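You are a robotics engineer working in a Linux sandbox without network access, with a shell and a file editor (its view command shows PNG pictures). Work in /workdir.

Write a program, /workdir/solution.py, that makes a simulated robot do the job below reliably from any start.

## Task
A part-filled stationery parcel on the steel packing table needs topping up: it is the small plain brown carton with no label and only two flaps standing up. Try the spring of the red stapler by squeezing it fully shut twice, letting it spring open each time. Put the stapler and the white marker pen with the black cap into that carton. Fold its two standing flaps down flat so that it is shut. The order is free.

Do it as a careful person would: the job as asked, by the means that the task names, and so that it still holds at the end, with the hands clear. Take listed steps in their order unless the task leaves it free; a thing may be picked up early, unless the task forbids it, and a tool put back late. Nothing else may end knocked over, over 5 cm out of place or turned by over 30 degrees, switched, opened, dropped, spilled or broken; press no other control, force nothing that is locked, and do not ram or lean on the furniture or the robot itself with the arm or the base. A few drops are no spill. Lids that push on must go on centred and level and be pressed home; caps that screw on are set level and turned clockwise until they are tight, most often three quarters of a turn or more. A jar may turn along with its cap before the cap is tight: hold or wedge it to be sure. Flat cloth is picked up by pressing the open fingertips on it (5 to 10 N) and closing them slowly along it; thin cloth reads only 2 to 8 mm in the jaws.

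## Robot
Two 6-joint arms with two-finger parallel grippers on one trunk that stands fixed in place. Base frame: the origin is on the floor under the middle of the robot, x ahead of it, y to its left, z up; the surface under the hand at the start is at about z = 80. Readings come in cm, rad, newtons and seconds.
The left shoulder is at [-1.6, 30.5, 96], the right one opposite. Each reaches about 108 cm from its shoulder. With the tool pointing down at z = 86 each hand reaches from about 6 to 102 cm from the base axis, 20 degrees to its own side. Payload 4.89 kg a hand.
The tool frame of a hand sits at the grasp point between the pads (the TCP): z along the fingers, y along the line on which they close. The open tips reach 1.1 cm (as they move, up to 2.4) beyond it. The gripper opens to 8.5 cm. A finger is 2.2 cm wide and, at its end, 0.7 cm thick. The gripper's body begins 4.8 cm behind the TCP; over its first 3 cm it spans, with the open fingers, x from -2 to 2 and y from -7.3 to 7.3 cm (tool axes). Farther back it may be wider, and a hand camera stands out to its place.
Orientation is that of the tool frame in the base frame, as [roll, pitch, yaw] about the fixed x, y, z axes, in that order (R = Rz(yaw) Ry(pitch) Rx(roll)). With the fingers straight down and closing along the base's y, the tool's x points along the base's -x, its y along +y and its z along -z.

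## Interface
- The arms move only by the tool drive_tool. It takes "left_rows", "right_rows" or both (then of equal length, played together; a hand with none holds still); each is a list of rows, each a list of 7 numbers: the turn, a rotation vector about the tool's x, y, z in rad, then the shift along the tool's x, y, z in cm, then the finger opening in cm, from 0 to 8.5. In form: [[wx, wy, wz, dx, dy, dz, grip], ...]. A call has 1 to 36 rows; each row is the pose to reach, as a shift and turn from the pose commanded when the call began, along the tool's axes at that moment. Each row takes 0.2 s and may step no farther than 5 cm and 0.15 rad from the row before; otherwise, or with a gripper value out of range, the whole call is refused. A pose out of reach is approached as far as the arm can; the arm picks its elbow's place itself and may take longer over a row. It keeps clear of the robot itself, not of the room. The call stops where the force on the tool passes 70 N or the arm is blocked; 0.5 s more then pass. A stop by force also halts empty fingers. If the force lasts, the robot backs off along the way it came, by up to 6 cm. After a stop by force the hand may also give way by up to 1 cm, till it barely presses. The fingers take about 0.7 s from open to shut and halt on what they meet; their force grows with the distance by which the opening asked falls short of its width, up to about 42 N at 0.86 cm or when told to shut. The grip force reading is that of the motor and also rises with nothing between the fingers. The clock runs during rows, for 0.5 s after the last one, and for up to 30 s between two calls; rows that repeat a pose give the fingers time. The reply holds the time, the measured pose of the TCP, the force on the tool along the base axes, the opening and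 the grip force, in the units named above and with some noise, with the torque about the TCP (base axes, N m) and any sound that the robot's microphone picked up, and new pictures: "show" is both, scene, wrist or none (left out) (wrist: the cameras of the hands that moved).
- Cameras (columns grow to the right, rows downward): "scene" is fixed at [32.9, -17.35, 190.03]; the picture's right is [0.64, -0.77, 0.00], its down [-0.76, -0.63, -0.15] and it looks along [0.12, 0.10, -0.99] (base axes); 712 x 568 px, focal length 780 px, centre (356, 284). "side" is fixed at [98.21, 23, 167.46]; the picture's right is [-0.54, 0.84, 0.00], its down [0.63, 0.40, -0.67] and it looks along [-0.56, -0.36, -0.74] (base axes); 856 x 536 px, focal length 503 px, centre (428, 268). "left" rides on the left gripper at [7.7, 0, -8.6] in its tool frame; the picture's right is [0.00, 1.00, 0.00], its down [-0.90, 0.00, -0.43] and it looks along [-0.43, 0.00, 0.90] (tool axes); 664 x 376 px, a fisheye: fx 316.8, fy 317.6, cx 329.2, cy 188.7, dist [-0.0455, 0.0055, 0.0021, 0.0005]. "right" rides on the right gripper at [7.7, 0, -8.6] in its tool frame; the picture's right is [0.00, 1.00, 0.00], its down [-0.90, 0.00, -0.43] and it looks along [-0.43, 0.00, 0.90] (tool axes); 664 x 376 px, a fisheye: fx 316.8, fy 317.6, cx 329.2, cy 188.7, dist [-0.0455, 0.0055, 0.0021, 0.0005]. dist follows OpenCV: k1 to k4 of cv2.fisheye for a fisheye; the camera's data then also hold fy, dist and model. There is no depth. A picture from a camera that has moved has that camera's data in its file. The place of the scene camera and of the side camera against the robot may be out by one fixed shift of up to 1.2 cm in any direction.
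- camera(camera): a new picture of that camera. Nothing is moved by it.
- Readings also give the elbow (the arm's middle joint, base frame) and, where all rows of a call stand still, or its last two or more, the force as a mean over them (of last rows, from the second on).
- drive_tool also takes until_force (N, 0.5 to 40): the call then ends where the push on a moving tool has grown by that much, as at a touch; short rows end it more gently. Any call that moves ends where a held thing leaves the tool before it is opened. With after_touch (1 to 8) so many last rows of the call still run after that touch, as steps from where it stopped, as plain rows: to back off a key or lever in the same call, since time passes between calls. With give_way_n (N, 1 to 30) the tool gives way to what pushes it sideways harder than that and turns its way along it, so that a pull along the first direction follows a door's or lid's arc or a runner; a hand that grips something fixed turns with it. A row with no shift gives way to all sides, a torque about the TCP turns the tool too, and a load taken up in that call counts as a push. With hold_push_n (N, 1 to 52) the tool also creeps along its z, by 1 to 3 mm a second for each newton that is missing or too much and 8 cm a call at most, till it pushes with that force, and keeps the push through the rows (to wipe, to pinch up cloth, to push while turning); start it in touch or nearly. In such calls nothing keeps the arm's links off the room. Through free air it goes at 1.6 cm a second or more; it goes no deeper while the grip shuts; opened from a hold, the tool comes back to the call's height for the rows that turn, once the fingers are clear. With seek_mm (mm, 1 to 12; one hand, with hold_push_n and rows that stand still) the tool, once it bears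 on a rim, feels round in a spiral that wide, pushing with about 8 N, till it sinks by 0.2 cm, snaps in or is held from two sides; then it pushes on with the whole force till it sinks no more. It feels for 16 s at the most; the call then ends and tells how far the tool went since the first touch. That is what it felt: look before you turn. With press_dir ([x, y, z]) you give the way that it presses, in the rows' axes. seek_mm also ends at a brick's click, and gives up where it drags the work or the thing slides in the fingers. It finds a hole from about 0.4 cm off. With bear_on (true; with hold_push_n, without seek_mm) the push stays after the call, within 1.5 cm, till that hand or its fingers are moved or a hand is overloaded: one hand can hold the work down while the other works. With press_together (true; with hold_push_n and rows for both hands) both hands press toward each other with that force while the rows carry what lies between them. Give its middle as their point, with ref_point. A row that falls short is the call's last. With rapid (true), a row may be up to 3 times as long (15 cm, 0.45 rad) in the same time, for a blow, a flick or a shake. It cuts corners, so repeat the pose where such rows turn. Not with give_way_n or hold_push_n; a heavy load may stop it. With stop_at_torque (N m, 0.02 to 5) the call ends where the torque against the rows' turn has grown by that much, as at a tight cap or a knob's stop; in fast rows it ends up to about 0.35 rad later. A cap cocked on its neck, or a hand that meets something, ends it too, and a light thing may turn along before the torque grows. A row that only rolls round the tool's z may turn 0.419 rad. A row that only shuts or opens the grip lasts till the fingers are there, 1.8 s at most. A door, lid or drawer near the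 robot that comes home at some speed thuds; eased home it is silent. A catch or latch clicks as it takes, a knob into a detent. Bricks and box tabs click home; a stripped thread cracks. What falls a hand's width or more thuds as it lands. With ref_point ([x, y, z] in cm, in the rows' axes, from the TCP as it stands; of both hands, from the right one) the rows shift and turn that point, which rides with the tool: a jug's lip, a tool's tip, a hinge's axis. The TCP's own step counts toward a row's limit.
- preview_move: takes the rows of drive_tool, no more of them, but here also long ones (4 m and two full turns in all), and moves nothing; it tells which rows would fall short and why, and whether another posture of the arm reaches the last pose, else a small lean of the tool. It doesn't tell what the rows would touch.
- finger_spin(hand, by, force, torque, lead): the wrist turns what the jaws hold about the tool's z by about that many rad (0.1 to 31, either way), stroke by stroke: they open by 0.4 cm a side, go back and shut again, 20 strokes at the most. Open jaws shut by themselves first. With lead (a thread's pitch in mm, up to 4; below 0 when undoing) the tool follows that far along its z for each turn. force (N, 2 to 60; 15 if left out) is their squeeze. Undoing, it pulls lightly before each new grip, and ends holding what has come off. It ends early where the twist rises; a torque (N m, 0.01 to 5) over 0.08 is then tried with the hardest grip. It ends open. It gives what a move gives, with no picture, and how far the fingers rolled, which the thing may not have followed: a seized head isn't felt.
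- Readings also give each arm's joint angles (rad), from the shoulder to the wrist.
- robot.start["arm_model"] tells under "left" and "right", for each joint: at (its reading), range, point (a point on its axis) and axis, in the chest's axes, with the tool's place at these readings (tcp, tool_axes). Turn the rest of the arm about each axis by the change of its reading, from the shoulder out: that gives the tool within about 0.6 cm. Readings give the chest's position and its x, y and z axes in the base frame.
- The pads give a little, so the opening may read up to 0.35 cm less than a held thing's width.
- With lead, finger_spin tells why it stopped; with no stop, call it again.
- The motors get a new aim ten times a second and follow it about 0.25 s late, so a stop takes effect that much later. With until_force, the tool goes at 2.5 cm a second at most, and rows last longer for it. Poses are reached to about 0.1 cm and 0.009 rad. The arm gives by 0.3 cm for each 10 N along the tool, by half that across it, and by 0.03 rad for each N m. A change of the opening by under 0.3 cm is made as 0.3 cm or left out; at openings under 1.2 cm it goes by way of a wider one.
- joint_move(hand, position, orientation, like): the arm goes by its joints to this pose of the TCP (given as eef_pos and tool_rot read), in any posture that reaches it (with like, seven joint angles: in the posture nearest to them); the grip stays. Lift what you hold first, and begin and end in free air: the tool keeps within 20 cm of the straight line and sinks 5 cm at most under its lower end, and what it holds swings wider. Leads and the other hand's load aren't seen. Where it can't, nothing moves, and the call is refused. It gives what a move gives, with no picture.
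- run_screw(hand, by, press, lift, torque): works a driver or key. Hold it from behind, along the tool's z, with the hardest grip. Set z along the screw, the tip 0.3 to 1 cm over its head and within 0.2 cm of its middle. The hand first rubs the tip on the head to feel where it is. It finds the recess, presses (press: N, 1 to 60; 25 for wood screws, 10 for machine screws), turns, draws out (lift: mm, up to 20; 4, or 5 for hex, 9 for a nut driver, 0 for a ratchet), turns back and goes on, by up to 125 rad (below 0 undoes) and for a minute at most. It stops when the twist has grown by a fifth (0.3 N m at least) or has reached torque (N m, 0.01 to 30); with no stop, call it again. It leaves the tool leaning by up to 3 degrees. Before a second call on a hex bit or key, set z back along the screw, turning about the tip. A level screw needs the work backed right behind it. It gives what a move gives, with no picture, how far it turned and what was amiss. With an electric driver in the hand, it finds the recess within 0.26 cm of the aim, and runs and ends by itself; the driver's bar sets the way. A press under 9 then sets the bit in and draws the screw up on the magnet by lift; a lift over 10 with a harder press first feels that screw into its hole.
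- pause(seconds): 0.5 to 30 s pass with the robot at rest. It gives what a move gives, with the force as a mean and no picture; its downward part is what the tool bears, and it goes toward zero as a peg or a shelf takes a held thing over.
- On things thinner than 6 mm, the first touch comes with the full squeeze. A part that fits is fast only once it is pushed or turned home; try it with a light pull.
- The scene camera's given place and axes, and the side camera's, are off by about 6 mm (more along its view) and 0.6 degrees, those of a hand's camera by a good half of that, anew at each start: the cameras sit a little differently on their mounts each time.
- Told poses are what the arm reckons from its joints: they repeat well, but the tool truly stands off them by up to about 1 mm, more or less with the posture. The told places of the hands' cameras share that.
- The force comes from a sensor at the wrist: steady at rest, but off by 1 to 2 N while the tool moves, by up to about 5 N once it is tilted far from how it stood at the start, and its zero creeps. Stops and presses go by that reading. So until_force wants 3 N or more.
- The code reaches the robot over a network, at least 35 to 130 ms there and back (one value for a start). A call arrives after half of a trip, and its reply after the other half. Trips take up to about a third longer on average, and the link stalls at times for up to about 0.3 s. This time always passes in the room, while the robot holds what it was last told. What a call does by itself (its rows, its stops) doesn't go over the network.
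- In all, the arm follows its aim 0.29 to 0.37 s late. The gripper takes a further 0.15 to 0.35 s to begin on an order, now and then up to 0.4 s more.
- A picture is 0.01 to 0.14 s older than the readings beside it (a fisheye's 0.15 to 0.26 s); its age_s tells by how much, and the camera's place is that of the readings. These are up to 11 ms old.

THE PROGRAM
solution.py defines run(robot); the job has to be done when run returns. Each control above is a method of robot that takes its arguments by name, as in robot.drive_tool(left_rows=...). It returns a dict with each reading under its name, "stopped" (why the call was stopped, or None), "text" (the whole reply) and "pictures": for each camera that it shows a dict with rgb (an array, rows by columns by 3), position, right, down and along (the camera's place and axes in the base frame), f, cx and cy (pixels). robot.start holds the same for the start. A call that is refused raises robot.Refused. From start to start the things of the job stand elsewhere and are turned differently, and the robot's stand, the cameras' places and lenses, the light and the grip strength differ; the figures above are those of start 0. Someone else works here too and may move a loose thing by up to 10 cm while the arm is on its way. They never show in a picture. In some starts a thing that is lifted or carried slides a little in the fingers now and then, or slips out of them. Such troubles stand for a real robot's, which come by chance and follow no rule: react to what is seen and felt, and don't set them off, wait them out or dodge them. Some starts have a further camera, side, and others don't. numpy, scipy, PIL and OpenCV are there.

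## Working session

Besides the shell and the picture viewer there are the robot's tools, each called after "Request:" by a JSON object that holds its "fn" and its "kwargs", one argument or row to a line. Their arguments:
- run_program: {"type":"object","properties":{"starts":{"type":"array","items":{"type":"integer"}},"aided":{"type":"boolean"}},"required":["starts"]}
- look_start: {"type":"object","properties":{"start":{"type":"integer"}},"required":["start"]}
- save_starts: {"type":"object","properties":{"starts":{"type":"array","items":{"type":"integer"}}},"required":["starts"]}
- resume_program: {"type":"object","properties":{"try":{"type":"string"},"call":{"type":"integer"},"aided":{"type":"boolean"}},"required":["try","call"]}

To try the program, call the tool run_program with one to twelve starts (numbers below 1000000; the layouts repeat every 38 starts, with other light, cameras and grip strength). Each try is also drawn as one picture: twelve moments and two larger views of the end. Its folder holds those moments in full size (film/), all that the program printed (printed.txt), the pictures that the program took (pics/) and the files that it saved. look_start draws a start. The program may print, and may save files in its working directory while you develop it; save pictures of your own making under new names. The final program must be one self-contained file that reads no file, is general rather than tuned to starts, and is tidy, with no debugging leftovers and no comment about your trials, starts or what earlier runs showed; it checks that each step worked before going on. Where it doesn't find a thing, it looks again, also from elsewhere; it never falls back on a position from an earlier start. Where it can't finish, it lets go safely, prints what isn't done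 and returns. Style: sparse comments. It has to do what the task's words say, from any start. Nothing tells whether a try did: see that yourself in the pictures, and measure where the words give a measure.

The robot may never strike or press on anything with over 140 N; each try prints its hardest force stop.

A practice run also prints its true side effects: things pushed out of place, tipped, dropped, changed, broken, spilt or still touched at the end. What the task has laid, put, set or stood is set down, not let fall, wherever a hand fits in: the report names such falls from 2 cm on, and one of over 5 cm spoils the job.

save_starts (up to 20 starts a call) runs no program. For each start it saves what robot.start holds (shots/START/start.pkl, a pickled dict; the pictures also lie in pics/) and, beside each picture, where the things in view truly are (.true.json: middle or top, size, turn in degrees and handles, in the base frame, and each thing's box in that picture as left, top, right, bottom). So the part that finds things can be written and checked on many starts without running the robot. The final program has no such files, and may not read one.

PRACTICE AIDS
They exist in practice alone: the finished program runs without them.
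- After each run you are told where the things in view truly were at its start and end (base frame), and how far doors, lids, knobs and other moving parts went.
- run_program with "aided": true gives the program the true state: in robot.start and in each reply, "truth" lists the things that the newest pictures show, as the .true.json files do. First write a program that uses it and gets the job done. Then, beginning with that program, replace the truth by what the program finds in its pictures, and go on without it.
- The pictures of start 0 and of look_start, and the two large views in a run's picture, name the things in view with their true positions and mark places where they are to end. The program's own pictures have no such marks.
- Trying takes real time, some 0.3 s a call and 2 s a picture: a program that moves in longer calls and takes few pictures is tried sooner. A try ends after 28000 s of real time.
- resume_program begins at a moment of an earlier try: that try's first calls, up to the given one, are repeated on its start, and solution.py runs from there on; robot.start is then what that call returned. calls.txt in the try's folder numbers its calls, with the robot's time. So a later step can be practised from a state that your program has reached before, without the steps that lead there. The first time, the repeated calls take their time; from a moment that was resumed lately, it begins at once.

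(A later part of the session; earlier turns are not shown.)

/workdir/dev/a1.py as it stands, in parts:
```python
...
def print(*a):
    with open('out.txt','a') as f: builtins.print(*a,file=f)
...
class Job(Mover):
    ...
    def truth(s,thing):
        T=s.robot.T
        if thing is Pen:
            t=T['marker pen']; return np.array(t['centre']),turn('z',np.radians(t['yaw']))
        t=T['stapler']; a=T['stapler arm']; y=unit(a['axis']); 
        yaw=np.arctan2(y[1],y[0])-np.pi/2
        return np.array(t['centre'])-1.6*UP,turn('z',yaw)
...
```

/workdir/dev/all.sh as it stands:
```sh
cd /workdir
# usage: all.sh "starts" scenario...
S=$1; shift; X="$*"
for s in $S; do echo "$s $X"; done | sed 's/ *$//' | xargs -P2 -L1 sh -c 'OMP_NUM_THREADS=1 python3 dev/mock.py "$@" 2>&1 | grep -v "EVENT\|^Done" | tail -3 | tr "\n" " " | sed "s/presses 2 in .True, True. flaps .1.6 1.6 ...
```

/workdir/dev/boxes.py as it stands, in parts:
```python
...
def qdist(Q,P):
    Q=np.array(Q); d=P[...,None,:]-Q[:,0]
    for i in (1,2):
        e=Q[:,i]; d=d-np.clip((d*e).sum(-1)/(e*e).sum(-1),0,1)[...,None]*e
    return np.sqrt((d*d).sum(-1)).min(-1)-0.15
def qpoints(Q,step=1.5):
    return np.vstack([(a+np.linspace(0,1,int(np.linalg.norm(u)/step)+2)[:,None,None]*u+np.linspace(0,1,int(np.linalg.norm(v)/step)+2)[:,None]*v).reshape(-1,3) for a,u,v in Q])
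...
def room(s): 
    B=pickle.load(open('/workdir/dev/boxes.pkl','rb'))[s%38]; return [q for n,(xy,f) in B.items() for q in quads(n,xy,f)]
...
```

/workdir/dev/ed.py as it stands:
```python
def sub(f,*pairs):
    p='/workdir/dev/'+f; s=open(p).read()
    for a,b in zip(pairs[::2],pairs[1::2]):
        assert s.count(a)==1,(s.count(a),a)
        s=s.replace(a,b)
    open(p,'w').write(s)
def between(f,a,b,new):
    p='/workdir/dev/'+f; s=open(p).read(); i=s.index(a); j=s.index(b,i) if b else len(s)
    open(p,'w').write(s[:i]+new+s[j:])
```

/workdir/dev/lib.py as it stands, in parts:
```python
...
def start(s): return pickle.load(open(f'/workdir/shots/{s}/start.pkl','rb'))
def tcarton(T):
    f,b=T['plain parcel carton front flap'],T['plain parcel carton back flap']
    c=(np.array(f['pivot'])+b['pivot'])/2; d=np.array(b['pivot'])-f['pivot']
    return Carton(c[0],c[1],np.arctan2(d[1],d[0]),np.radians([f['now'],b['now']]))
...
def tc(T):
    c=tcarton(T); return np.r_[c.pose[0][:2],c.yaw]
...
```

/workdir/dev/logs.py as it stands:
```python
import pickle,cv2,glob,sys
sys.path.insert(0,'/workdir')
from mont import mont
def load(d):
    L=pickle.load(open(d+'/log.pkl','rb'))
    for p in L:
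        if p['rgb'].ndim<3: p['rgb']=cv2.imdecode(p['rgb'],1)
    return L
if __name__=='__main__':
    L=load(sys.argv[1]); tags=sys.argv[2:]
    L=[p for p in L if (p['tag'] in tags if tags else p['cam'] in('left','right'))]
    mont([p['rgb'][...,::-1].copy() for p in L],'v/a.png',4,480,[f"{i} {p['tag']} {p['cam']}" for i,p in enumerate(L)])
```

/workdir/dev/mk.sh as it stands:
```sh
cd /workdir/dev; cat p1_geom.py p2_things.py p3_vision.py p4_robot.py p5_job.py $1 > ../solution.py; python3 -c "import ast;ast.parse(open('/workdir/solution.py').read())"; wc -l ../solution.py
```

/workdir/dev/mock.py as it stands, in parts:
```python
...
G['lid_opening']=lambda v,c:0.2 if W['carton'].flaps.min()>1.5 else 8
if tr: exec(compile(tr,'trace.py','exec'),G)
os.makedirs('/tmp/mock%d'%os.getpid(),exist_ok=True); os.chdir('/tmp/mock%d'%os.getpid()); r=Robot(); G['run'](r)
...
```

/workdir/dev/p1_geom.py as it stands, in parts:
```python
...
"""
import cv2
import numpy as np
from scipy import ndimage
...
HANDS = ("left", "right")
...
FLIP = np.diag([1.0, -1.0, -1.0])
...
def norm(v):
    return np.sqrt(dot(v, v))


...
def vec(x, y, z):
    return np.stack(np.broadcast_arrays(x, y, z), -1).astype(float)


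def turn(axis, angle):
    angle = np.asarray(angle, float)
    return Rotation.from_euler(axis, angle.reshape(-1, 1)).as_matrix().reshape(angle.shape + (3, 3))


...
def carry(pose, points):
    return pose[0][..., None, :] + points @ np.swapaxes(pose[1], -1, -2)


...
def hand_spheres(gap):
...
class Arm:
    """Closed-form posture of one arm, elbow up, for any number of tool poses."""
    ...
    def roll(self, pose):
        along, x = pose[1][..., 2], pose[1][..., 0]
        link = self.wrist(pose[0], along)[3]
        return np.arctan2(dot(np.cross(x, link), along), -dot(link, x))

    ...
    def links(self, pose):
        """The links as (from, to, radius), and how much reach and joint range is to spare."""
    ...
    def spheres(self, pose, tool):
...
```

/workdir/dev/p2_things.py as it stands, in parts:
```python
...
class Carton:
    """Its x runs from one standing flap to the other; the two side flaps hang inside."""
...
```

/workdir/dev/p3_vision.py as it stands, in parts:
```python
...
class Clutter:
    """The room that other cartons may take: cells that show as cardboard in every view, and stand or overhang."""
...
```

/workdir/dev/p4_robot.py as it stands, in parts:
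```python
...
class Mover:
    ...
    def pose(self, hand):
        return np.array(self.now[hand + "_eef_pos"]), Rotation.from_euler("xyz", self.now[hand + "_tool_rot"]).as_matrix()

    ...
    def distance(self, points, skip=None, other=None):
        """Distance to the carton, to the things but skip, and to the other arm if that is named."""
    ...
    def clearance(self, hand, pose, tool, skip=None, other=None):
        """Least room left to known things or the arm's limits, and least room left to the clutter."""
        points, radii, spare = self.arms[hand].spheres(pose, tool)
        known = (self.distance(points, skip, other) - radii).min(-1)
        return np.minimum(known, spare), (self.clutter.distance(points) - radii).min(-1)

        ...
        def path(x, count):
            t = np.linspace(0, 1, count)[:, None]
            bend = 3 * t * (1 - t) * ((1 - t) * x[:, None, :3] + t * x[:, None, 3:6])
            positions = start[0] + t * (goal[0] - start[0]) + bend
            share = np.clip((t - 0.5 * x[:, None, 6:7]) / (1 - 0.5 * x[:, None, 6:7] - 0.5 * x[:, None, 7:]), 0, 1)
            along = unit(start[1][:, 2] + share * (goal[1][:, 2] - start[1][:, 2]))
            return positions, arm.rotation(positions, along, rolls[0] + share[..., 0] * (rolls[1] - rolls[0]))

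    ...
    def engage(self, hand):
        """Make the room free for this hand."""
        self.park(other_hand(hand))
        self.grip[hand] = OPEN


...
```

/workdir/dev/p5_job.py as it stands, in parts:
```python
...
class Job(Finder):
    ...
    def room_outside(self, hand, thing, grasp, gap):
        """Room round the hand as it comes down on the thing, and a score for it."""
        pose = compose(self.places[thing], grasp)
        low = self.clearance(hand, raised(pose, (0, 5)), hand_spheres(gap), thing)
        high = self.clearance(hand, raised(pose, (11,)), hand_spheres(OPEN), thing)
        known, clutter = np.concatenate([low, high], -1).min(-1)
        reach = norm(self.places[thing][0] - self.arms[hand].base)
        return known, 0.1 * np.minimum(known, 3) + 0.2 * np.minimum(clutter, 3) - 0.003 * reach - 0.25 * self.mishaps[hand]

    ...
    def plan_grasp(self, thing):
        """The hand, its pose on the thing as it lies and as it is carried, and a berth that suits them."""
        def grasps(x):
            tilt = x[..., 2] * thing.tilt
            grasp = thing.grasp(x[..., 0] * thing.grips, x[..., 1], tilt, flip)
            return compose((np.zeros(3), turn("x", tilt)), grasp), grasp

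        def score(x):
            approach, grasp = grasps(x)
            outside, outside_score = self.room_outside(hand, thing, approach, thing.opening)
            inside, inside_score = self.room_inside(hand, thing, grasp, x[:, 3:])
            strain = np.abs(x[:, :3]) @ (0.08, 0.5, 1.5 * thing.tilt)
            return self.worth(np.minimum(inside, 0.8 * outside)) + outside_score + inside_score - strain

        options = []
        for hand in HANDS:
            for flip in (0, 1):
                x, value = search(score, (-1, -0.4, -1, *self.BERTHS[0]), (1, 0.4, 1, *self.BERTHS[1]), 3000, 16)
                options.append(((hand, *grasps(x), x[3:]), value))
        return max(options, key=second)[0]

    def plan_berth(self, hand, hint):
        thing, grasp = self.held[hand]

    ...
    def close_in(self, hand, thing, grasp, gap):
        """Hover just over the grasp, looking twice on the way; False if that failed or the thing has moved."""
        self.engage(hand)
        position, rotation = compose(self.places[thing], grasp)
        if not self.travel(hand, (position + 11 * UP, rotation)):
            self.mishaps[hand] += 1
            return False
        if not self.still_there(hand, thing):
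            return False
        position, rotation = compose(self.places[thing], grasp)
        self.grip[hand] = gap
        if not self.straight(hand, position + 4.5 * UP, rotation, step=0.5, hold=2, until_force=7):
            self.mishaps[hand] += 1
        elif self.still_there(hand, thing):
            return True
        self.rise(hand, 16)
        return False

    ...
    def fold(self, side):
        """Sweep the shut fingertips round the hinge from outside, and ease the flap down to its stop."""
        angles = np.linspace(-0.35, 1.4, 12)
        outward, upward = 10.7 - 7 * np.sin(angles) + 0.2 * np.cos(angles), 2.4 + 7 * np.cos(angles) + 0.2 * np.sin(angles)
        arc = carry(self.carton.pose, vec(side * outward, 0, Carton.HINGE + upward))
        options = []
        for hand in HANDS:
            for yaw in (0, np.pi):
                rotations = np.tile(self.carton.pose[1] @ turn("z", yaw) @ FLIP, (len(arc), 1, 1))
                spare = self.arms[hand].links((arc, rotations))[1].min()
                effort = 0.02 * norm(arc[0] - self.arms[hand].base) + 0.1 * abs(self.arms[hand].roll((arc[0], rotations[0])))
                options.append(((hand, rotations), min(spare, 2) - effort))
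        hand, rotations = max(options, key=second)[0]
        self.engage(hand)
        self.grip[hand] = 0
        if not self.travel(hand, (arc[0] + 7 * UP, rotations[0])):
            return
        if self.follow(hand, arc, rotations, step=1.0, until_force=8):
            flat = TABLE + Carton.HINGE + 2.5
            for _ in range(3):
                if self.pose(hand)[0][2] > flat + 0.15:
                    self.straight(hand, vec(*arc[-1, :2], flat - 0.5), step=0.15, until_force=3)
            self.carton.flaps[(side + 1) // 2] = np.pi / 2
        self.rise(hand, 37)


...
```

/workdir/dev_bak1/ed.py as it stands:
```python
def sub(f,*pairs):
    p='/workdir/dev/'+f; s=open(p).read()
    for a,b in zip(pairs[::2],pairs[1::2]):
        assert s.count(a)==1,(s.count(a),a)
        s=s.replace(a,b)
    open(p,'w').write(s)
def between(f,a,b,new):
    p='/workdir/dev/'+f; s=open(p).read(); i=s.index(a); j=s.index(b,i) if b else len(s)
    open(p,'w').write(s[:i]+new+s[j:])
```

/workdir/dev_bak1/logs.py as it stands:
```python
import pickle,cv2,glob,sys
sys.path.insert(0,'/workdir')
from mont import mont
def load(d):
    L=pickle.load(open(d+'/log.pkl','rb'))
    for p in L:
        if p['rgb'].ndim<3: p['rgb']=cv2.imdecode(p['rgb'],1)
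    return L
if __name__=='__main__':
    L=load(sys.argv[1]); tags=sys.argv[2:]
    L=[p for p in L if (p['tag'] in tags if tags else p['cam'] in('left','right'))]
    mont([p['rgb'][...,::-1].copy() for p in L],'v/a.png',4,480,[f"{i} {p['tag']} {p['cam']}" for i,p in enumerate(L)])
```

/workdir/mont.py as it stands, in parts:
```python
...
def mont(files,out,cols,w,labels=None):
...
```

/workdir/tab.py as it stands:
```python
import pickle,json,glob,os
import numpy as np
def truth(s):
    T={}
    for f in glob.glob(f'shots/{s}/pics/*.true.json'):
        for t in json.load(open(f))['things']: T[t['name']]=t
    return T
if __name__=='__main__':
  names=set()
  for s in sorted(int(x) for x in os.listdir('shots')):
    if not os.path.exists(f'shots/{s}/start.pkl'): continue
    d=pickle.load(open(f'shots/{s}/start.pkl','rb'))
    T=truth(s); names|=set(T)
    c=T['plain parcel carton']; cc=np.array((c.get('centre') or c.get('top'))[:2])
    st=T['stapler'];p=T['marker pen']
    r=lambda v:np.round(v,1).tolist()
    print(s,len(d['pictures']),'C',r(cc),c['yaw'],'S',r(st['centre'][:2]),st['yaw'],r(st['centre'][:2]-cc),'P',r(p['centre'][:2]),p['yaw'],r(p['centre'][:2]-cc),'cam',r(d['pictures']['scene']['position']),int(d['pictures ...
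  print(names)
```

```bash
cd /workdir; python3 - <<'E'
import sys; sys.path.insert(0,'dev')
from ed import *
between('p5_job.py','''        arc = carry(self.carton.pose, vec(side * outward, 0''','''        self.engage(hand)
        self.grip[hand] = 0''','''        options = []
        for hand, yaw, aside in product(HANDS, (0, np.pi), (-4, 0, 4)):
            arm, arc = self.arms[hand], carry(self.carton.pose, vec(side * outward, aside, Carton.HINGE + upward))
            rotations = np.tile(self.carton.pose[1] @ turn("z", yaw) @ FLIP, (len(arc), 1, 1))
            spare, clutter = arm.links((arc, rotations))[1], self.clearance(hand, (arc, rotations), hand_spheres(0))[1]
            effort = 0.02 * norm(arc[0] - arm.base) + 0.1 * abs(arm.roll((arc[0], rotations[0]))) + 0.06 * abs(aside)
            options.append(((hand, arc, rotations), min(spare.min(), 2) + 0.2 * min(clutter.min(), 4) - effort))
        hand, arc, rotations = max(options, key=second)[0]
''')
sub('p1_geom.py','import cv2\n','from itertools import product\n\nimport cv2\n')
E
sh dev/mk.sh trace.py; time sh dev/all.sh "1 5 12 14 21 22 23 27 30 32 34 35 33 11 37 7" glare rndmarker rndstapler seed100;  sh dev/all.sh "1 5 12 22 30 34 35 33" rndmarker rndstapler seed200
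```

```text
1300 ../solution.py
1 ok t 245  room 1.2  OTHER (1.2, 'left', -37, [67, -6, 94], [73, -5, 99], 48) 5844 

5 ok t 225  room 1.2  OTHER (4.4, 'left', -57, [67, 17, 94], [73, 17, 99], 50) 5843 

12 ok t 245  room 1.0  OTHER (3.9, 'left', -52, [67, 8, 94], [71, 2, 106], 50) 5858 

14 ok t 230  room 1.1  OTHER (1.8, 'right', -41, [67, -12, 110], [67, -6, 116], 191) 5865 

21 ok t 218  room -0.0  OTHER (2.3, 'right', -41, [71, -22, 110], [72, -16, 116], 178) 5874 

22 ok t 243  room 1.1  OTHER (4.4, 'left', -37, [66, 17, 94], [71, 14, 99], 76) 5882 

27 ok t 218  room 0.9  OTHER (1.5, 'right', -41, [67, -12, 110], [68, -6, 116], 178) 5897 

23 ok t 227  room 0.7  OTHER (1.8, 'right', -41, [77, -17, 110], [77, -11, 116], 188) 5890 

30 ok t 237  room 1.1  OTHER (4.2, 'right', -41, [67, -21, 109], [67, -15, 115], 198) 5906 

32 ok t 253  room 1.0  OTHER (4.6, 'right', -41, [69, -22, 110], [69, -16, 116], 214) 5914 

35 ok t 216  room 1.2  OTHER (7.4, 'left', -49, [64, 3, 111], [69, 3, 120], 177) 5929 

34 ok t 236  room 1.2  OTHER (0.6, 'left', -41, [68, -7, 92], [74, -5, 101], 119) 5922 

33 ok t 220  room 1.2  OTHER (8.2, 'left', -44, [68, 10, 94], [73, 14, 99], 50) 5938 

11 ok t 247  room 1.0  OTHER (-0.1, 'left', -41, [69, 12, 92], [75, 11, 101], 126) 5946 

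37 ok t 205  room 1.1  OTHER (4.1, 'left', -27, [73, 33, 94], [75, 36, 118], 56) 5954 

7 ok t 232  room 0.5  OTHER (10.6, 'left', -57, [64, 0, 94], [70, 2, 98], 66) 5962 

5 ok t 218  room 1.2  OTHER (4.5, 'left', -57, [67, 18, 94], [72, 17, 99], 50) 5981 

1 ok t 257  room 1.2  OTHER (1.2, 'left', -37, [67, -6, 94], [73, -5, 99], 48) 5975 

12 ok t 222  room 0.8  OTHER (3.9, 'left', -52, [67, 8, 94], [71, 2, 106], 50) 5990 

22 ok t 227  room 1.1  OTHER (4.7, 'left', -37, [64, 5, 94], [70, 4, 99], 54) 5998 

30 ok t 221  room 1.1  OTHER (2, 'left', -27, [73, 27, 93], [72, 30, 117], 66) 6006 

34 ok t 237  room 0.9  OTHER (2.2, 'left', -41, [65, -10, 92], [72, -11, 101], 124) 6014 

35 ok t 202  room 1.2  OTHER (7.4, 'left', -49, [64, 3, 111], [69, 3, 120], 163) 6023 

33 ok t 216  room 1.0  OTHER (9, 'left', -52, [67, 10, 94], [71, 5, 106], 49) 6031 

real	3m39.987s
user	6m48.882s
sys	0m14.147s
```

```bash
cd /workdir; python3 - <<'E'
import sys; sys.path.insert(0,'dev')
from ed import *
sub('mock.py',"if tr: exec","""if 'dump' in SC:
    def wrapm(n):
        f=getattr(Job,n)
        def g(self,*a):
            r=f(self,*a); pickle.dump(dict(free=self.clutter.free,card=self.clutter.card,field=self.clutter.field),open(f'/tmp/cl_{s}_{n}.pkl','wb')); return r
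        setattr(Job,n,g)
    for n in ('fold','plan_press'): wrapm(n)
if tr: exec""")
E
sh dev/all.sh "14 27" dump; sh dev/all.sh "11 34" dump glare rndmarker rndstapler seed100
cat > dev/v18.py <<'E'
import sys; sys.path.insert(0,'/workdir/dev')
from lib import *
import boxes
ims=[];lab=[]
for a in sys.argv[1:]:
    s,n,zs=a.split(':'); s=int(s); D=pickle.load(open(f'/tmp/cl_{s}_{n}.pkl','rb')); C=Clutter(); P=boxes.qpoints(boxes.room(s),.5)
    for z in map(int,zs.split(',')):
        k=(z-82)//2; im=np.full((46,100,3),200,np.uint8); im[D['free'][...,k]]=255; im[(D['card']&~D['free'])[...,k]]=(0,255,255); im[D['field'][...,k]<0]=(0,120,255)
        im=cv2.resize(im,None,fx=8,fy=8,interpolation=0)
        for q in P[np.abs(P[:,2]-z)<.6]: cv2.circle(im,(int((q[1]+101)*4),int((q[0]-19)*4)),1,(0,0,0),-1)
        x=tc(truth(s)); cv2.circle(im,(int((x[1]+101)*4),int((x[0]-19)*4)),39,(255,0,255),1)
        ims.append(im[60:,200:600]); lab.append(f'{s} z{z}')
mont(ims,'v/a.png',4,320,lab)
E
python3 dev/v18.py 14:fold:106,116 27:fold:106,116 11:plan_press:90,100 34:plan_press:90,100
```

```text
27 ok t 213  room 1.2  OTHER (1.5, 'right', -41, [67, -12, 110], [68, -6, 116], 174) 6063 

14 ok t 216  room 1.0  OTHER (1.8, 'right', -41, [67, -12, 110], [67, -6, 116], 177) 6059 

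34 ok t 236  room 1.2  OTHER (0.6, 'left', -41, [68, -7, 92], [74, -5, 101], 119) 6081 

11 ok t 247  room 1.0  OTHER (-0.1, 'left', -41, [69, 12, 92], [75, 11, 101], 126) 6079 
```

View /workdir/v/a.png

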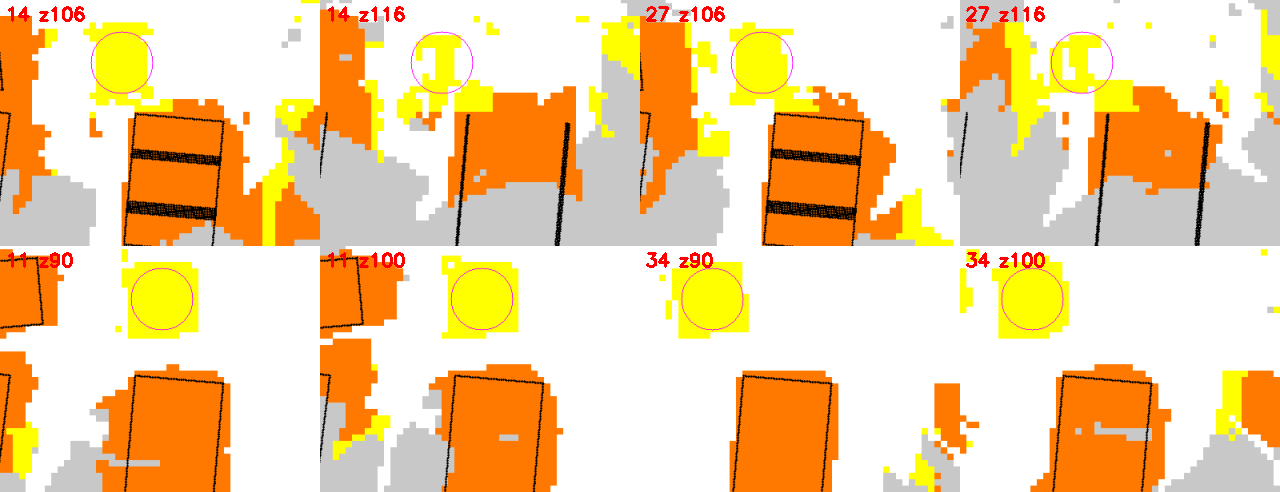

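```bash
cd /workdir; python3 - <<'E'
import sys; sys.path.insert(0,'dev')
from ed import *
sub('p5_job.py',"0.06 * abs(aside)","0.015 * abs(aside)","min(spare.min(), 2) + 0.2 * min(clutter.min(), 4) - effort","min(spare.min(), 2) + 0.2 * np.minimum(clutter, 4).mean() - effort",
"        return known, 0.1 * np.minimum(known, 3) + 0.2 * np.minimum(clutter, 3) - 0.003 * reach - 0.25 * self.mishaps[hand]",
"        value = 0.1 * np.minimum(known, 3) + 0.2 * (np.minimum(clutter, 3) + np.clip(clutter, -4, 0))\n        return known, value - 0.003 * reach - 0.25 * self.mishaps[hand]")
E
sh dev/mk.sh trace.py; sh dev/all.sh "14 21 23 27 1 30 7 16 19 36";  sh dev/all.sh "11 34 21 1" glare rndmarker rndstapler seed100
```

```text
1301 ../solution.py
14 ok t 216  room 1.0  OTHER (1.8, 'right', -41, [67, -12, 110], [67, -6, 116], 177) 6127 

21 ok t 208  room 0.5  OTHER (2.3, 'right', -41, [71, -22, 110], [72, -16, 116], 170) 6133 

23 ok t 208  room 0.9  OTHER (1.8, 'right', -41, [77, -17, 110], [77, -11, 116], 169) 6142 

27 ok t 209  room 1.0  OTHER (1.5, 'right', -41, [67, -12, 110], [68, -6, 116], 170) 6150 

1 ok t 207  room 1.2  OTHER (1.2, 'left', -37, [67, -6, 94], [73, -5, 99], 48) 6158 

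30 ok t 219  room 1.1  OTHER (3.3, 'left', -27, [72, 25, 94], [66, 26, 117], 50) 6165 

7 ok t 220  room 0.8  OTHER (10.9, 'left', -57, [64, -1, 94], [69, 0, 99], 65) 6174 

16 ok t 228  room 0.6  OTHER (13.4, 'left', -37, [61, 9, 94], [67, 7, 98], 67) 6182 

36 ok t 201  room 0.5  OTHER (12.6, 'left', -54, [54, -11, 94], [61, -9, 102], 51) 6198 

19 ok t 227  room 0.7  OTHER (12.5, 'right', -41, [59, -21, 109], [60, -16, 115], 188) 6190 

11 ok t 240  room 0.9  OTHER (-0.1, 'left', -41, [69, 12, 92], [75, 11, 101], 119) 6217 

34 ok t 240  room 0.8  OTHER (0.6, 'left', -41, [68, -7, 92], [74, -5, 101], 119) 6211 

1 ok t 237  room 1.1  OTHER (1.2, 'left', -37, [67, -6, 94], [73, -5, 99], 48) 6234 

21 ok t 217  room -0.0  OTHER (2.3, 'right', -41, [71, -22, 110], [72, -16, 116], 178) 6226 
```

```bash
cd /workdir; cat > dev/v19.py <<'E'
import sys; sys.path.insert(0,'/workdir/dev')
from lib import *
import boxes
s=int(sys.argv[1]); st=start(s); T=truth(s); c=tcarton(T); C=Clutter(); C.field=pickle.load(open(f'/tmp/cl_{s}_fold.pkl','rb'))['field']; Q=boxes.room(s)
angles = np.linspace(-0.35, 1.4, 12)
outward, upward = 10.7 - 7 * np.sin(angles) + 0.2 * np.cos(angles), 2.4 + 7 * np.cos(angles) + 0.2 * np.sin(angles)
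np.set_printoptions(precision=0)
for side in(1,-1):
 for hand,yaw,aside in product(HANDS,(0,np.pi),(-4,0,4)):
    arm=Arm(st,hand); arc=carry(c.pose,vec(side*outward,aside,Carton.HINGE+upward)); R=np.tile(c.pose[1]@turn('z',yaw)@FLIP,(12,1,1)); p,r,sp=arm.spheres((arc,R),hand_spheres(0))
    if arc[0,0]>c.pose[0][0] and hand=='right': print(hand,round(yaw),aside,(C.distance(p)-r).min(-1)[::2],(boxes.qdist(Q,p)-r).min(-1)[::2])
E
python3 dev/v19.py 14; python3 dev/v19.py 27
```

```text
right 0 -4 [-2. -2. -4. -4. -1.  1.] [4. 5. 7. 9. 8. 8.]
right 0 0 [-2.  0. -1. -1.  1.  1.] [2. 4. 5. 5. 5. 5.]
right 0 4 [-5. -5. -5. -3.  0.  1.] [1. 2. 2. 2. 2. 3.]
right 3 -4 [-4. -4.  0.  2.  4.  3.] [ 4.  5.  7.  9. 10. 10.]
right 3 0 [-2. -1.  1.  3.  5.  5.] [2. 4. 6. 7. 8. 8.]
right 3 4 [-5. -2.  1.  3.  5.  6.] [1. 2. 3. 5. 6. 7.]
right 0 -4 [-3. -4. -4. -3. -0.  1.] [4. 5. 7. 8. 8. 8.]
right 0 0 [-1.  0.  1.  1.  2.  3.] [1. 4. 5. 5. 5. 5.]
right 0 4 [-5. -5. -5. -3.  0.  1.] [1. 2. 2. 2. 2. 2.]
right 3 -4 [-4. -4.  0.  2.  4.  3.] [ 4.  5.  7.  8. 10. 10.]
right 3 0 [-1.  1.  2.  3.  5.  5.] [1. 4. 6. 7. 7. 8.]
right 3 4 [-5. -3.  1.  3.  5.  5.] [1. 2. 3. 5. 6. 7.]
```

```bash
cd /workdir; python3 - <<'E'
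import sys; sys.path.insert(0,'dev')
from ed import *
between('p5_job.py','''        options = []
        for hand, yaw, aside in product''','''        self.engage(hand)
        self.grip[hand] = 0''','''        arc = carry(self.carton.pose, vec(side * outward, 0, Carton.HINGE + upward))
        options = []
        for hand, yaw in product(HANDS, (0, np.pi)):
            arm, rotations = self.arms[hand], np.tile(self.carton.pose[1] @ turn("z", yaw) @ FLIP, (len(arc), 1, 1))
            effort = 0.02 * norm(arc[0] - arm.base) + 0.1 * abs(arm.roll((arc[0], rotations[0])))
            options.append(((hand, rotations), min(arm.links((arc, rotations))[1].min(), 2) - effort))
        hand, rotations = max(options, key=second)[0]
''')
E
sh dev/mk.sh trace.py; python3 dev/mock.py 13
```

```text
1300 ../solution.py
Done.
13 [] presses 2 in [True, True] flaps [1.6 1.6] t 211 calls 95 pics 20 room 1.1  OTHER (10.2, 'right', -41, [64.0, -21.0, 110.0], [65.0, -15.0, 116.0], 172) /tmp/mock6281
```

Request:
{"fn": "run_program", "kwargs": {
  "starts": [30,1,12,27,14,37],
  "aided": true
}}

```text
start 30: the program ran to its end; ended at 338 s after 118 calls; force stops 0; side effects: none; picture: runs/014_start30/film.png
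truly, at the start (base frame, cm): stapler arm middle [49.5, 28.8, 84.1], turned to -0.0 degrees (shut 0.0, open 9.0); stapler middle [49.6, 28.7, 81.6], turned 134.0 degrees; plain parcel carton top [53.3, -17.9, 80.6], turned -86.0 degrees; marker pen middle [72.5, 25.4, 80.9], turned 43.0 degrees; plain parcel carton front flap middle [43.8, -18.6, 104.8], turned to 1.7 degrees (shut 90.0, open -10.0); plain parcel carton back flap middle [62.6, -17.2, 104.8], turned to 3.4 degrees (shut 90.0, open -10.0); plain parcel carton left flap middle [52.6, -9.4, 95.6], turned to 168.0 degrees (shut 90.0, open -10.0); rice cracker case front flap middle [78.0, -0.6, 106.8], turned to 97.2 degrees (shut 90.0, open -10.0); plain parcel carton right flap middle [54.0, -26.4, 95.6], turned to 168.0 degrees (shut 90.0, open -10.0)
truly, at the end (base frame, cm): stapler arm middle [53.8, -16.4, 87.6], turned to -0.0 degrees (shut 0.0, open 9.0); stapler middle [55.2, -18.3, 88.6], turned 38.0 degrees; marker pen middle [55.4, -20.7, 86.5], turned -143.0 degrees; plain parcel carton front flap middle [48.6, -18.3, 99.9], turned to 90.1 degrees (shut 90.0, open -10.0); plain parcel carton back flap middle [58.0, -17.5, 99.9], turned to 90.0 degrees (shut 90.0, open -10.0); long parcel carton front flap middle [40.4, -66.0, 104.7], turned to -10.0 degrees (shut 90.0, open -10.0); long parcel carton left flap middle [50.8, -56.4, 104.9], turned to 1.4 degrees (shut 90.0, open -10.0); long parcel carton right flap middle [52.2, -73.9, 104.9], turned to 0.0 degrees (shut 90.0, open -10.0); long parcel carton back flap middle [62.3, -64.2, 104.8], turned to -7.0 degrees (shut 90.0, open -10.0); long parcel carton middle [51.5, -65.1, 90.1], turned -85.0 degrees
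truly, parts that move: stapler arm turns from 0 (shut) to 9 (open) degrees: -0 at the start, -0 to 9 on the way, -0 at the end; plain parcel carton front flap turns from 90 (shut) to -10 (open) degrees: 1.7 at the start, 1.7 to 90.1 on the way, 90.1 at the end; plain parcel carton back flap turns from 90 (shut) to -10 (open) degrees: 3.4 at the start, 3.4 to 90.1 on the way, 90 at the end; plain parcel carton left flap turns from 90 (shut) to -10 (open) degrees: 168 at the start, 168 to 168.1 on the way, 168.1 at the end; rice cracker case front flap turns from 90 (shut) to -10 (open) degrees: 97.2 at the start, 97.2 to 97.2 on the way, 97.2 at the end; plain parcel carton right flap turns from 90 (shut) to -10 (open) degrees: 168 at the start, 168 to 168.1 on the way, 168.1 at the end; long parcel carton front flap turns from 90 (shut) to -10 (open) degrees: -10 at the start, -10 to -10 on the way, -10 at the end; long parcel carton left flap turns from 90 (shut) to -10 (open) degrees: 1.4 at the start, 1.4 to 1.4 on the way, 1.4 at the end
Done.

start 1: the program ran to its end; ended at 386 s after 137 calls; force stops 0; side effects: none; picture: runs/014_start1/film.png
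truly, at the start (base frame, cm): stapler arm middle [53.5, 20.4, 84.1], turned to -0.0 degrees (shut 0.0, open 9.0); stapler middle [53.5, 20.6, 81.6], turned -86.0 degrees; plain parcel carton top [50.7, -21.1, 80.6], turned -86.0 degrees; marker pen middle [67.8, -3.2, 80.9], turned 79.0 degrees; plain parcel carton front flap middle [41.2, -21.8, 104.8], turned to 1.7 degrees (shut 90.0, open -10.0); plain parcel carton back flap middle [60.0, -20.4, 104.8], turned to 3.4 degrees (shut 90.0, open -10.0); plain parcel carton right flap middle [51.4, -29.6, 95.6], turned to 168.0 degrees (shut 90.0, open -10.0); plain parcel carton left flap middle [50.0, -12.6, 95.6], turned to 168.0 degrees (shut 90.0, open -10.0); long parcel carton left flap middle [48.2, -59.6, 104.9], turned to 1.4 degrees (shut 90.0, open -10.0); plain parcel carton middle [50.7, -21.1, 90.1], turned -86.0 degrees; brown tape roll middle [50.7, -21.1, 83.1], turned -90.0 degrees; long parcel carton back flap middle [59.7, -67.4, 104.8], turned to -7.0 degrees (shut 90.0, open -10.0)
truly, at the end (base frame, cm): stapler arm middle [51.2, -22.5, 89.7], turned to -0.0 degrees (shut 0.0, open 9.0); stapler middle [51.3, -22.4, 87.2], turned -145.0 degrees; marker pen middle [49.2, -18.0, 86.5], turned 36.0 degrees; plain parcel carton front flap middle [46.0, -21.5, 99.9], turned to 90.0 degrees (shut 90.0, open -10.0); plain parcel carton back flap middle [55.4, -20.7, 99.9], turned to 90.0 degrees (shut 90.0, open -10.0); long parcel carton front flap middle [37.8, -69.2, 104.7], turned to -10.0 degrees (shut 90.0, open -10.0); long parcel carton left flap middle [48.2, -59.6, 104.9], turned to 1.4 degrees (shut 90.0, open -10.0); long parcel carton right flap middle [49.6, -77.1, 104.9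], turned to 0.0 degrees (shut 90.0, open -10.0); long parcel carton back flap middle [59.7, -67.4, 104.8], turned to -7.0 degrees (shut 90.0, open -10.0); long parcel carton middle [48.9, -68.3, 90.1], turned -85.0 degrees
truly, parts that move: stapler arm turns from 0 (shut) to 9 (open) degrees: -0 at the start, -0 to 9 on the way, -0 at the end; plain parcel carton front flap turns from 90 (shut) to -10 (open) degrees: 1.7 at the start, 1.7 to 90 on the way, 90 at the end; plain parcel carton back flap turns from 90 (shut) to -10 (open) degrees: 3.4 at the start, 3.4 to 90.1 on the way, 90 at the end; plain parcel carton right flap turns from 90 (shut) to -10 (open) degrees: 168 at the start, 168 to 168.1 on the way, 168.1 at the end; plain parcel carton left flap turns from 90 (shut) to -10 (open) degrees: 168 at the start, 168 to 168.1 on the way, 168.1 at the end; long parcel carton left flap turns from 90 (shut) to -10 (open) degrees: 1.4 at the start, 1.4 to 1.4 on the way, 1.4 at the end; long parcel carton back flap turns from 90 (shut) to -10 (open) degrees: -7 at the start, -7 to -7 on the way, -7 at the end; long parcel carton front flap turns from 90 (shut) to -10 (open) degrees: -10 at the start, -10 to -10 on the way, -10 at the end
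Done.

start 12: the program ran to its end; ended at 288 s after 100 calls; force stops 0; side effects: none; picture: runs/014_start12/film.png
truly, at the start (base frame, cm): stapler arm middle [39.4, 4.2, 84.1], turned to -0.0 degrees (shut 0.0, open 9.0); stapler middle [39.3, 4.1, 81.6], turned 61.0 degrees; plain parcel carton top [50.7, -33.5, 80.6], turned -86.0 degrees; marker pen middle [67.5, 7.7, 80.9], turned 135.0 degrees; plain parcel carton front flap middle [41.2, -34.2, 104.8], turned to 1.7 degrees (shut 90.0, open -10.0); plain parcel carton back flap middle [60.0, -32.8, 104.8], turned to 3.4 degrees (shut 90.0, open -10.0); long parcel carton left flap middle [48.2, -71.9, 104.9], turned to 1.4 degrees (shut 90.0, open -10.0); plain parcel carton right flap middle [51.3, -42.0, 95.6], turned to 168.0 degrees (shut 90.0, open -10.0); long parcel carton back flap middle [59.7, -79.7, 104.8], turned to -7.0 degrees (shut 90.0, open -10.0); long parcel carton front flap middle [37.8, -81.5, 104.7], turned to -10.0 degrees (shut 90.0, open -10.0); plain parcel carton left flap middle [50.0, -25.0, 95.6], turned to 168.0 degrees (shut 90.0, open -10.0); custard puff case front flap middle [80.2, -68.7, 109.4], turned to 99.0 degrees (shut 90.0, open -10.0); long parcel carton right flap middle [49.6, -89.4, 104.9], turned to 0.0 degrees (shut 90.0, open -10.0); plain parcel carton middle [50.7, -33.5, 90.1], turned -86.0 degrees
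truly, at the end (base frame, cm): stapler arm middle [49.5, -32.9, 89.7], turned to -0.0 degrees (shut 0.0, open 9.0); stapler middle [49.4, -33.0, 87.2], turned 34.0 degrees; marker pen middle [51.9, -36.0, 86.6], turned 34.0 degrees; plain parcel carton front flap middle [46.0, -33.9, 99.9], turned to 90.0 degrees (shut 90.0, open -10.0); plain parcel carton back flap middle [55.4, -33.1, 99.9], turned to 90.0 degrees (shut 90.0, open -10.0); long parcel carton left flap middle [48.2, -71.9, 104.9], turned to 1.4 degrees (shut 90.0, open -10.0); long parcel carton front flap middle [37.8, -81.5, 104.7], turned to -10.0 degrees (shut 90.0, open -10.0); long parcel carton back flap middle [59.7, -79.7, 104.8], turned to -7.0 degrees (shut 90.0, open -10.0); long parcel carton right flap middle [49.6, -89.4, 104.9], turned to 0.0 degrees (shut 90.0, open -10.0); plain parcel carton right flap middle [51.4, -42.1, 95.6], turned to 168.1 degrees (shut 90.0, open -10.0)
truly, parts that move: stapler arm turns from 0 (shut) to 9 (open) degrees: -0 at the start, -0 to 9 on the way, -0 at the end; plain parcel carton front flap turns from 90 (shut) to -10 (open) degrees: 1.7 at the start, 1.7 to 90 on the way, 90 at the end; plain parcel carton back flap turns from 90 (shut) to -10 (open) degrees: 3.4 at the start, 3.4 to 90.1 on the way, 90 at the end; long parcel carton left flap turns from 90 (shut) to -10 (open) degrees: 1.4 at the start, 1.4 to 1.4 on the way, 1.4 at the end; plain parcel carton right flap turns from 90 (shut) to -10 (open) degrees: 168 at the start, 168 to 168.1 on the way, 168.1 at the end; long parcel carton back flap turns from 90 (shut) to -10 (open) degrees: -7 at the start, -7 to -7 on the way, -7 at the end; long parcel carton front flap turns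 from 90 (shut) to -10 (open) degrees: -10 at the start, -10 to -10 on the way, -10 at the end; plain parcel carton left flap turns from 90 (shut) to -10 (open) degrees: 168 at the start, 168 to 168.1 on the way, 168.1 at the end
Done.

start 27: the program ran to its end; ended at 330 s after 110 calls; force stops 0; side effects: none; picture: runs/014_start27/film.png
truly, at the start (base frame, cm): stapler arm middle [35.0, 10.1, 84.1], turned to -0.0 degrees (shut 0.0, open 9.0); stapler middle [35.1, 10.1, 81.6], turned 156.0 degrees; plain parcel carton top [53.7, -12.9, 80.6], turned -86.0 degrees; marker pen middle [53.3, 29.0, 80.9], turned -40.0 degrees; plain parcel carton front flap middle [44.2, -13.6, 104.8], turned to 1.7 degrees (shut 90.0, open -10.0); plain parcel carton back flap middle [63.0, -12.2, 104.8], turned to 3.4 degrees (shut 90.0, open -10.0); plain parcel carton right flap middle [54.4, -21.4, 95.6], turned to 168.0 degrees (shut 90.0, open -10.0); long parcel carton left flap middle [51.2, -51.4, 104.9], turned to 1.4 degrees (shut 90.0, open -10.0); plain parcel carton left flap middle [53.0, -4.4, 95.6], turned to 168.0 degrees (shut 90.0, open -10.0); plain parcel carton middle [53.7, -12.9, 90.1], turned -86.0 degrees; brown tape roll middle [53.7, -12.9, 83.1], turned -90.0 degrees; long parcel carton back flap middle [62.7, -59.2, 104.8], turned to -7.0 degrees (shut 90.0, open -10.0); rice cracker case front flap middle [78.0, 4.4, 106.8], turned to 97.2 degrees (shut 90.0, open -10.0); long parcel carton front flap middle [40.8, -61.0, 104.7], turned to -10.0 degrees (shut 90.0, open -10.0); rice cracker case right flap middle [90.4, -7.2, 114.2], turned to 26.9 degrees (shut 90.0, open -10.0)
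truly, at the end (base frame, cm): stapler arm middle [52.0, -13.5, 89.7], turned to -0.0 degrees (shut 0.0, open 9.0); stapler middle [51.9, -13.4, 87.2], turned -39.0 degrees; marker pen middle [55.3, -11.1, 86.5], turned -36.0 degrees; plain parcel carton front flap middle [49.0, -13.3, 99.9], turned to 90.1 degrees (shut 90.0, open -10.0); plain parcel carton back flap middle [58.4, -12.5, 99.9], turned to 90.0 degrees (shut 90.0, open -10.0); long parcel carton front flap middle [40.8, -61.0, 104.7], turned to -10.0 degrees (shut 90.0, open -10.0); long parcel carton left flap middle [51.2, -51.4, 104.9], turned to 1.4 degrees (shut 90.0, open -10.0); long parcel carton right flap middle [52.6, -68.9, 104.9], turned to 0.0 degrees (shut 90.0, open -10.0); long parcel carton back flap middle [62.7, -59.2, 104.8], turned to -7.0 degrees (shut 90.0, open -10.0); long parcel carton middle [51.9, -60.1, 90.1], turned -85.0 degrees
truly, parts that move: stapler arm turns from 0 (shut) to 9 (open) degrees: -0 at the start, -0 to 9 on the way, -0 at the end; plain parcel carton front flap turns from 90 (shut) to -10 (open) degrees: 1.7 at the start, 1.7 to 90.1 on the way, 90.1 at the end; plain parcel carton back flap turns from 90 (shut) to -10 (open) degrees: 3.4 at the start, 3.4 to 90.1 on the way, 90 at the end; plain parcel carton right flap turns from 90 (shut) to -10 (open) degrees: 168 at the start, 168 to 168.1 on the way, 168.1 at the end; long parcel carton left flap turns from 90 (shut) to -10 (open) degrees: 1.4 at the start, 1.4 to 1.4 on the way, 1.4 at the end; plain parcel carton left flap turns from 90 (shut) to -10 (open) degrees: 168 at the start, 168 to 168.1 on the way, 168.1 at the end; long parcel carton back flap turns from 90 (shut) to -10 (open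) degrees: -7 at the start, -7 to -7 on the way, -7 at the end; rice cracker case front flap turns from 90 (shut) to -10 (open) degrees: 97.2 at the start, 97.2 to 97.2 on the way, 97.2 at the end
Done.

start 14: the program ran to its end; ended at 393 s after 134 calls; force stops 0; side effects: none; picture: runs/014_start14/film.png
truly, at the start (base frame, cm): stapler arm middle [37.4, 4.0, 84.1], turned to -0.0 degrees (shut 0.0, open 9.0); stapler middle [37.5, 4.1, 81.6], turned -157.0 degrees; plain parcel carton top [53.6, -12.9, 80.6], turned -86.0 degrees; marker pen middle [56.2, 20.1, 80.9], turned -171.0 degrees; plain parcel carton front flap middle [44.1, -13.6, 104.8], turned to 1.7 degrees (shut 90.0, open -10.0); plain parcel carton back flap middle [62.9, -12.2, 104.8], turned to 3.4 degrees (shut 90.0, open -10.0); long parcel carton left flap middle [51.1, -51.4, 104.9], turned to 1.4 degrees (shut 90.0, open -10.0); plain parcel carton right flap middle [54.3, -21.4, 95.6], turned to 168.0 degrees (shut 90.0, open -10.0); long parcel carton front flap middle [40.7, -61.0, 104.7], turned to -10.0 degrees (shut 90.0, open -10.0); long parcel carton back flap middle [62.6, -59.2, 104.8], turned to -7.0 degrees (shut 90.0, open -10.0); plain parcel carton left flap middle [52.9, -4.4, 95.6], turned to 168.0 degrees (shut 90.0, open -10.0); long parcel carton right flap middle [52.5, -68.9, 104.9], turned to 0.0 degrees (shut 90.0, open -10.0)
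truly, at the end (base frame, cm): stapler arm middle [55.6, -13.0, 89.7], turned to -0.0 degrees (shut 0.0, open 9.0); stapler middle [55.5, -13.1, 87.2], turned 46.0 degrees; marker pen middle [51.3, -11.6, 86.4], turned 45.0 degrees; plain parcel carton front flap middle [48.9, -13.3, 99.9], turned to 90.0 degrees (shut 90.0, open -10.0); plain parcel carton back flap middle [58.3, -12.5, 99.9], turned to 90.0 degrees (shut 90.0, open -10.0); long parcel carton front flap middle [40.7, -61.0, 104.7], turned to -10.0 degrees (shut 90.0, open -10.0); long parcel carton left flap middle [51.1, -51.4, 104.9], turned to 1.4 degrees (shut 90.0, open -10.0); long parcel carton right flap middle [52.5, -68.9, 104.9], turned to 0.0 degrees (shut 90.0, open -10.0); long parcel carton back flap middle [62.6, -59.2, 104.8], turned to -7.0 degrees (shut 90.0, open -10.0); long parcel carton middle [51.8, -60.1, 90.1], turned -85.0 degrees; custard puff case front flap middle [75.2, -63.7, 109.4], turned to 99.0 degrees (shut 90.0, open -10.0)
truly, parts that move: stapler arm turns from 0 (shut) to 9 (open) degrees: -0 at the start, -0 to 9 on the way, -0 at the end; plain parcel carton front flap turns from 90 (shut) to -10 (open) degrees: 1.7 at the start, 1.7 to 90.1 on the way, 90 at the end; plain parcel carton back flap turns from 90 (shut) to -10 (open) degrees: 3.4 at the start, 3.4 to 90 on the way, 90 at the end; long parcel carton left flap turns from 90 (shut) to -10 (open) degrees: 1.4 at the start, 1.4 to 1.4 on the way, 1.4 at the end; plain parcel carton right flap turns from 90 (shut) to -10 (open) degrees: 168 at the start, 168 to 168.1 on the way, 168.1 at the end; long parcel carton front flap turns from 90 (shut) to -10 (open) degrees: -10 at the start, -10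 to -10 on the way, -10 at the end; long parcel carton back flap turns from 90 (shut) to -10 (open) degrees: -7 at the start, -7 to -7 on the way, -7 at the end; plain parcel carton left flap turns from 90 (shut) to -10 (open) degrees: 168 at the start, 168 to 168.1 on the way, 168.1 at the end
Done.

start 37: the program ran to its end; ended at 268 s after 96 calls; force stops 0; side effects: none; picture: runs/014_start37/film.png
truly, at the start (base frame, cm): stapler arm middle [56.4, 51.0, 84.1], turned to -0.0 degrees (shut 0.0, open 9.0); stapler middle [56.5, 50.9, 81.6], turned 147.0 degrees; plain parcel carton top [50.7, 4.2, 80.6], turned -86.0 degrees; marker pen middle [68.1, 36.7, 80.9], turned -114.0 degrees; plain parcel carton front flap middle [41.2, 3.5, 104.8], turned to 1.7 degrees (shut 90.0, open -10.0); plain parcel carton back flap middle [60.0, 4.9, 104.8], turned to 3.4 degrees (shut 90.0, open -10.0); plain parcel carton right flap middle [51.4, -4.3, 95.6], turned to 168.0 degrees (shut 90.0, open -10.0); plain parcel carton left flap middle [50.0, 12.7, 95.6], turned to 168.0 degrees (shut 90.0, open -10.0); long parcel carton left flap middle [48.2, -34.3, 104.9], turned to 1.4 degrees (shut 90.0, open -10.0); plain parcel carton middle [50.7, 4.2, 90.1], turned -86.0 degrees; brown tape roll middle [50.7, 4.2, 83.1], turned -90.0 degrees; long parcel carton front flap middle [37.8, -43.9, 104.7], turned to -10.0 degrees (shut 90.0, open -10.0); half packed parcel carton left flap middle [81.1, 67.3, 104.9], turned to -6.2 degrees (shut 90.0, open -10.0)
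truly, at the end (base frame, cm): stapler arm middle [51.7, 3.3, 89.7], turned to -0.0 degrees (shut 0.0, open 9.0); stapler middle [51.6, 3.2, 87.2], turned 38.0 degrees; marker pen middle [48.4, 5.8, 86.5], turned 43.0 degrees; plain parcel carton front flap middle [46.0, 3.8, 99.9], turned to 90.1 degrees (shut 90.0, open -10.0); plain parcel carton back flap middle [55.4, 4.6, 99.9], turned to 90.0 degrees (shut 90.0, open -10.0); long parcel carton front flap middle [37.8, -43.9, 104.7], turned to -10.0 degrees (shut 90.0, open -10.0); long parcel carton right flap middle [49.6, -51.8, 104.9], turned to 0.0 degrees (shut 90.0, open -10.0); long parcel carton left flap middle [48.2, -34.3, 104.9], turned to 1.4 degrees (shut 90.0, open -10.0); long parcel carton back flap middle [59.7, -42.1, 104.8], turned to -7.0 degrees (shut 90.0, open -10.0)
truly, parts that move: stapler arm turns from 0 (shut) to 9 (open) degrees: -0 at the start, -0 to 9 on the way, -0 at the end; plain parcel carton front flap turns from 90 (shut) to -10 (open) degrees: 1.7 at the start, 1.7 to 90.1 on the way, 90.1 at the end; plain parcel carton back flap turns from 90 (shut) to -10 (open) degrees: 3.4 at the start, 3.4 to 90.1 on the way, 90 at the end; plain parcel carton right flap turns from 90 (shut) to -10 (open) degrees: 168 at the start, 168 to 168.1 on the way, 168.1 at the end; plain parcel carton left flap turns from 90 (shut) to -10 (open) degrees: 168 at the start, 168 to 168.1 on the way, 168.1 at the end; long parcel carton left flap turns from 90 (shut) to -10 (open) degrees: 1.4 at the start, 1.4 to 1.4 on the way, 1.4 at the end; long parcel carton front flap turns from 90 (shut) to -10 (open) degrees: -10 at the start, -10 to -10 on the way, -10 at the end; half packed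 parcel carton left flap turns from 90 (shut) to -10 (open) degrees: -6.2 at the start, -6.2 to -6.2 on the way, -6.2 at the end
Done.
```

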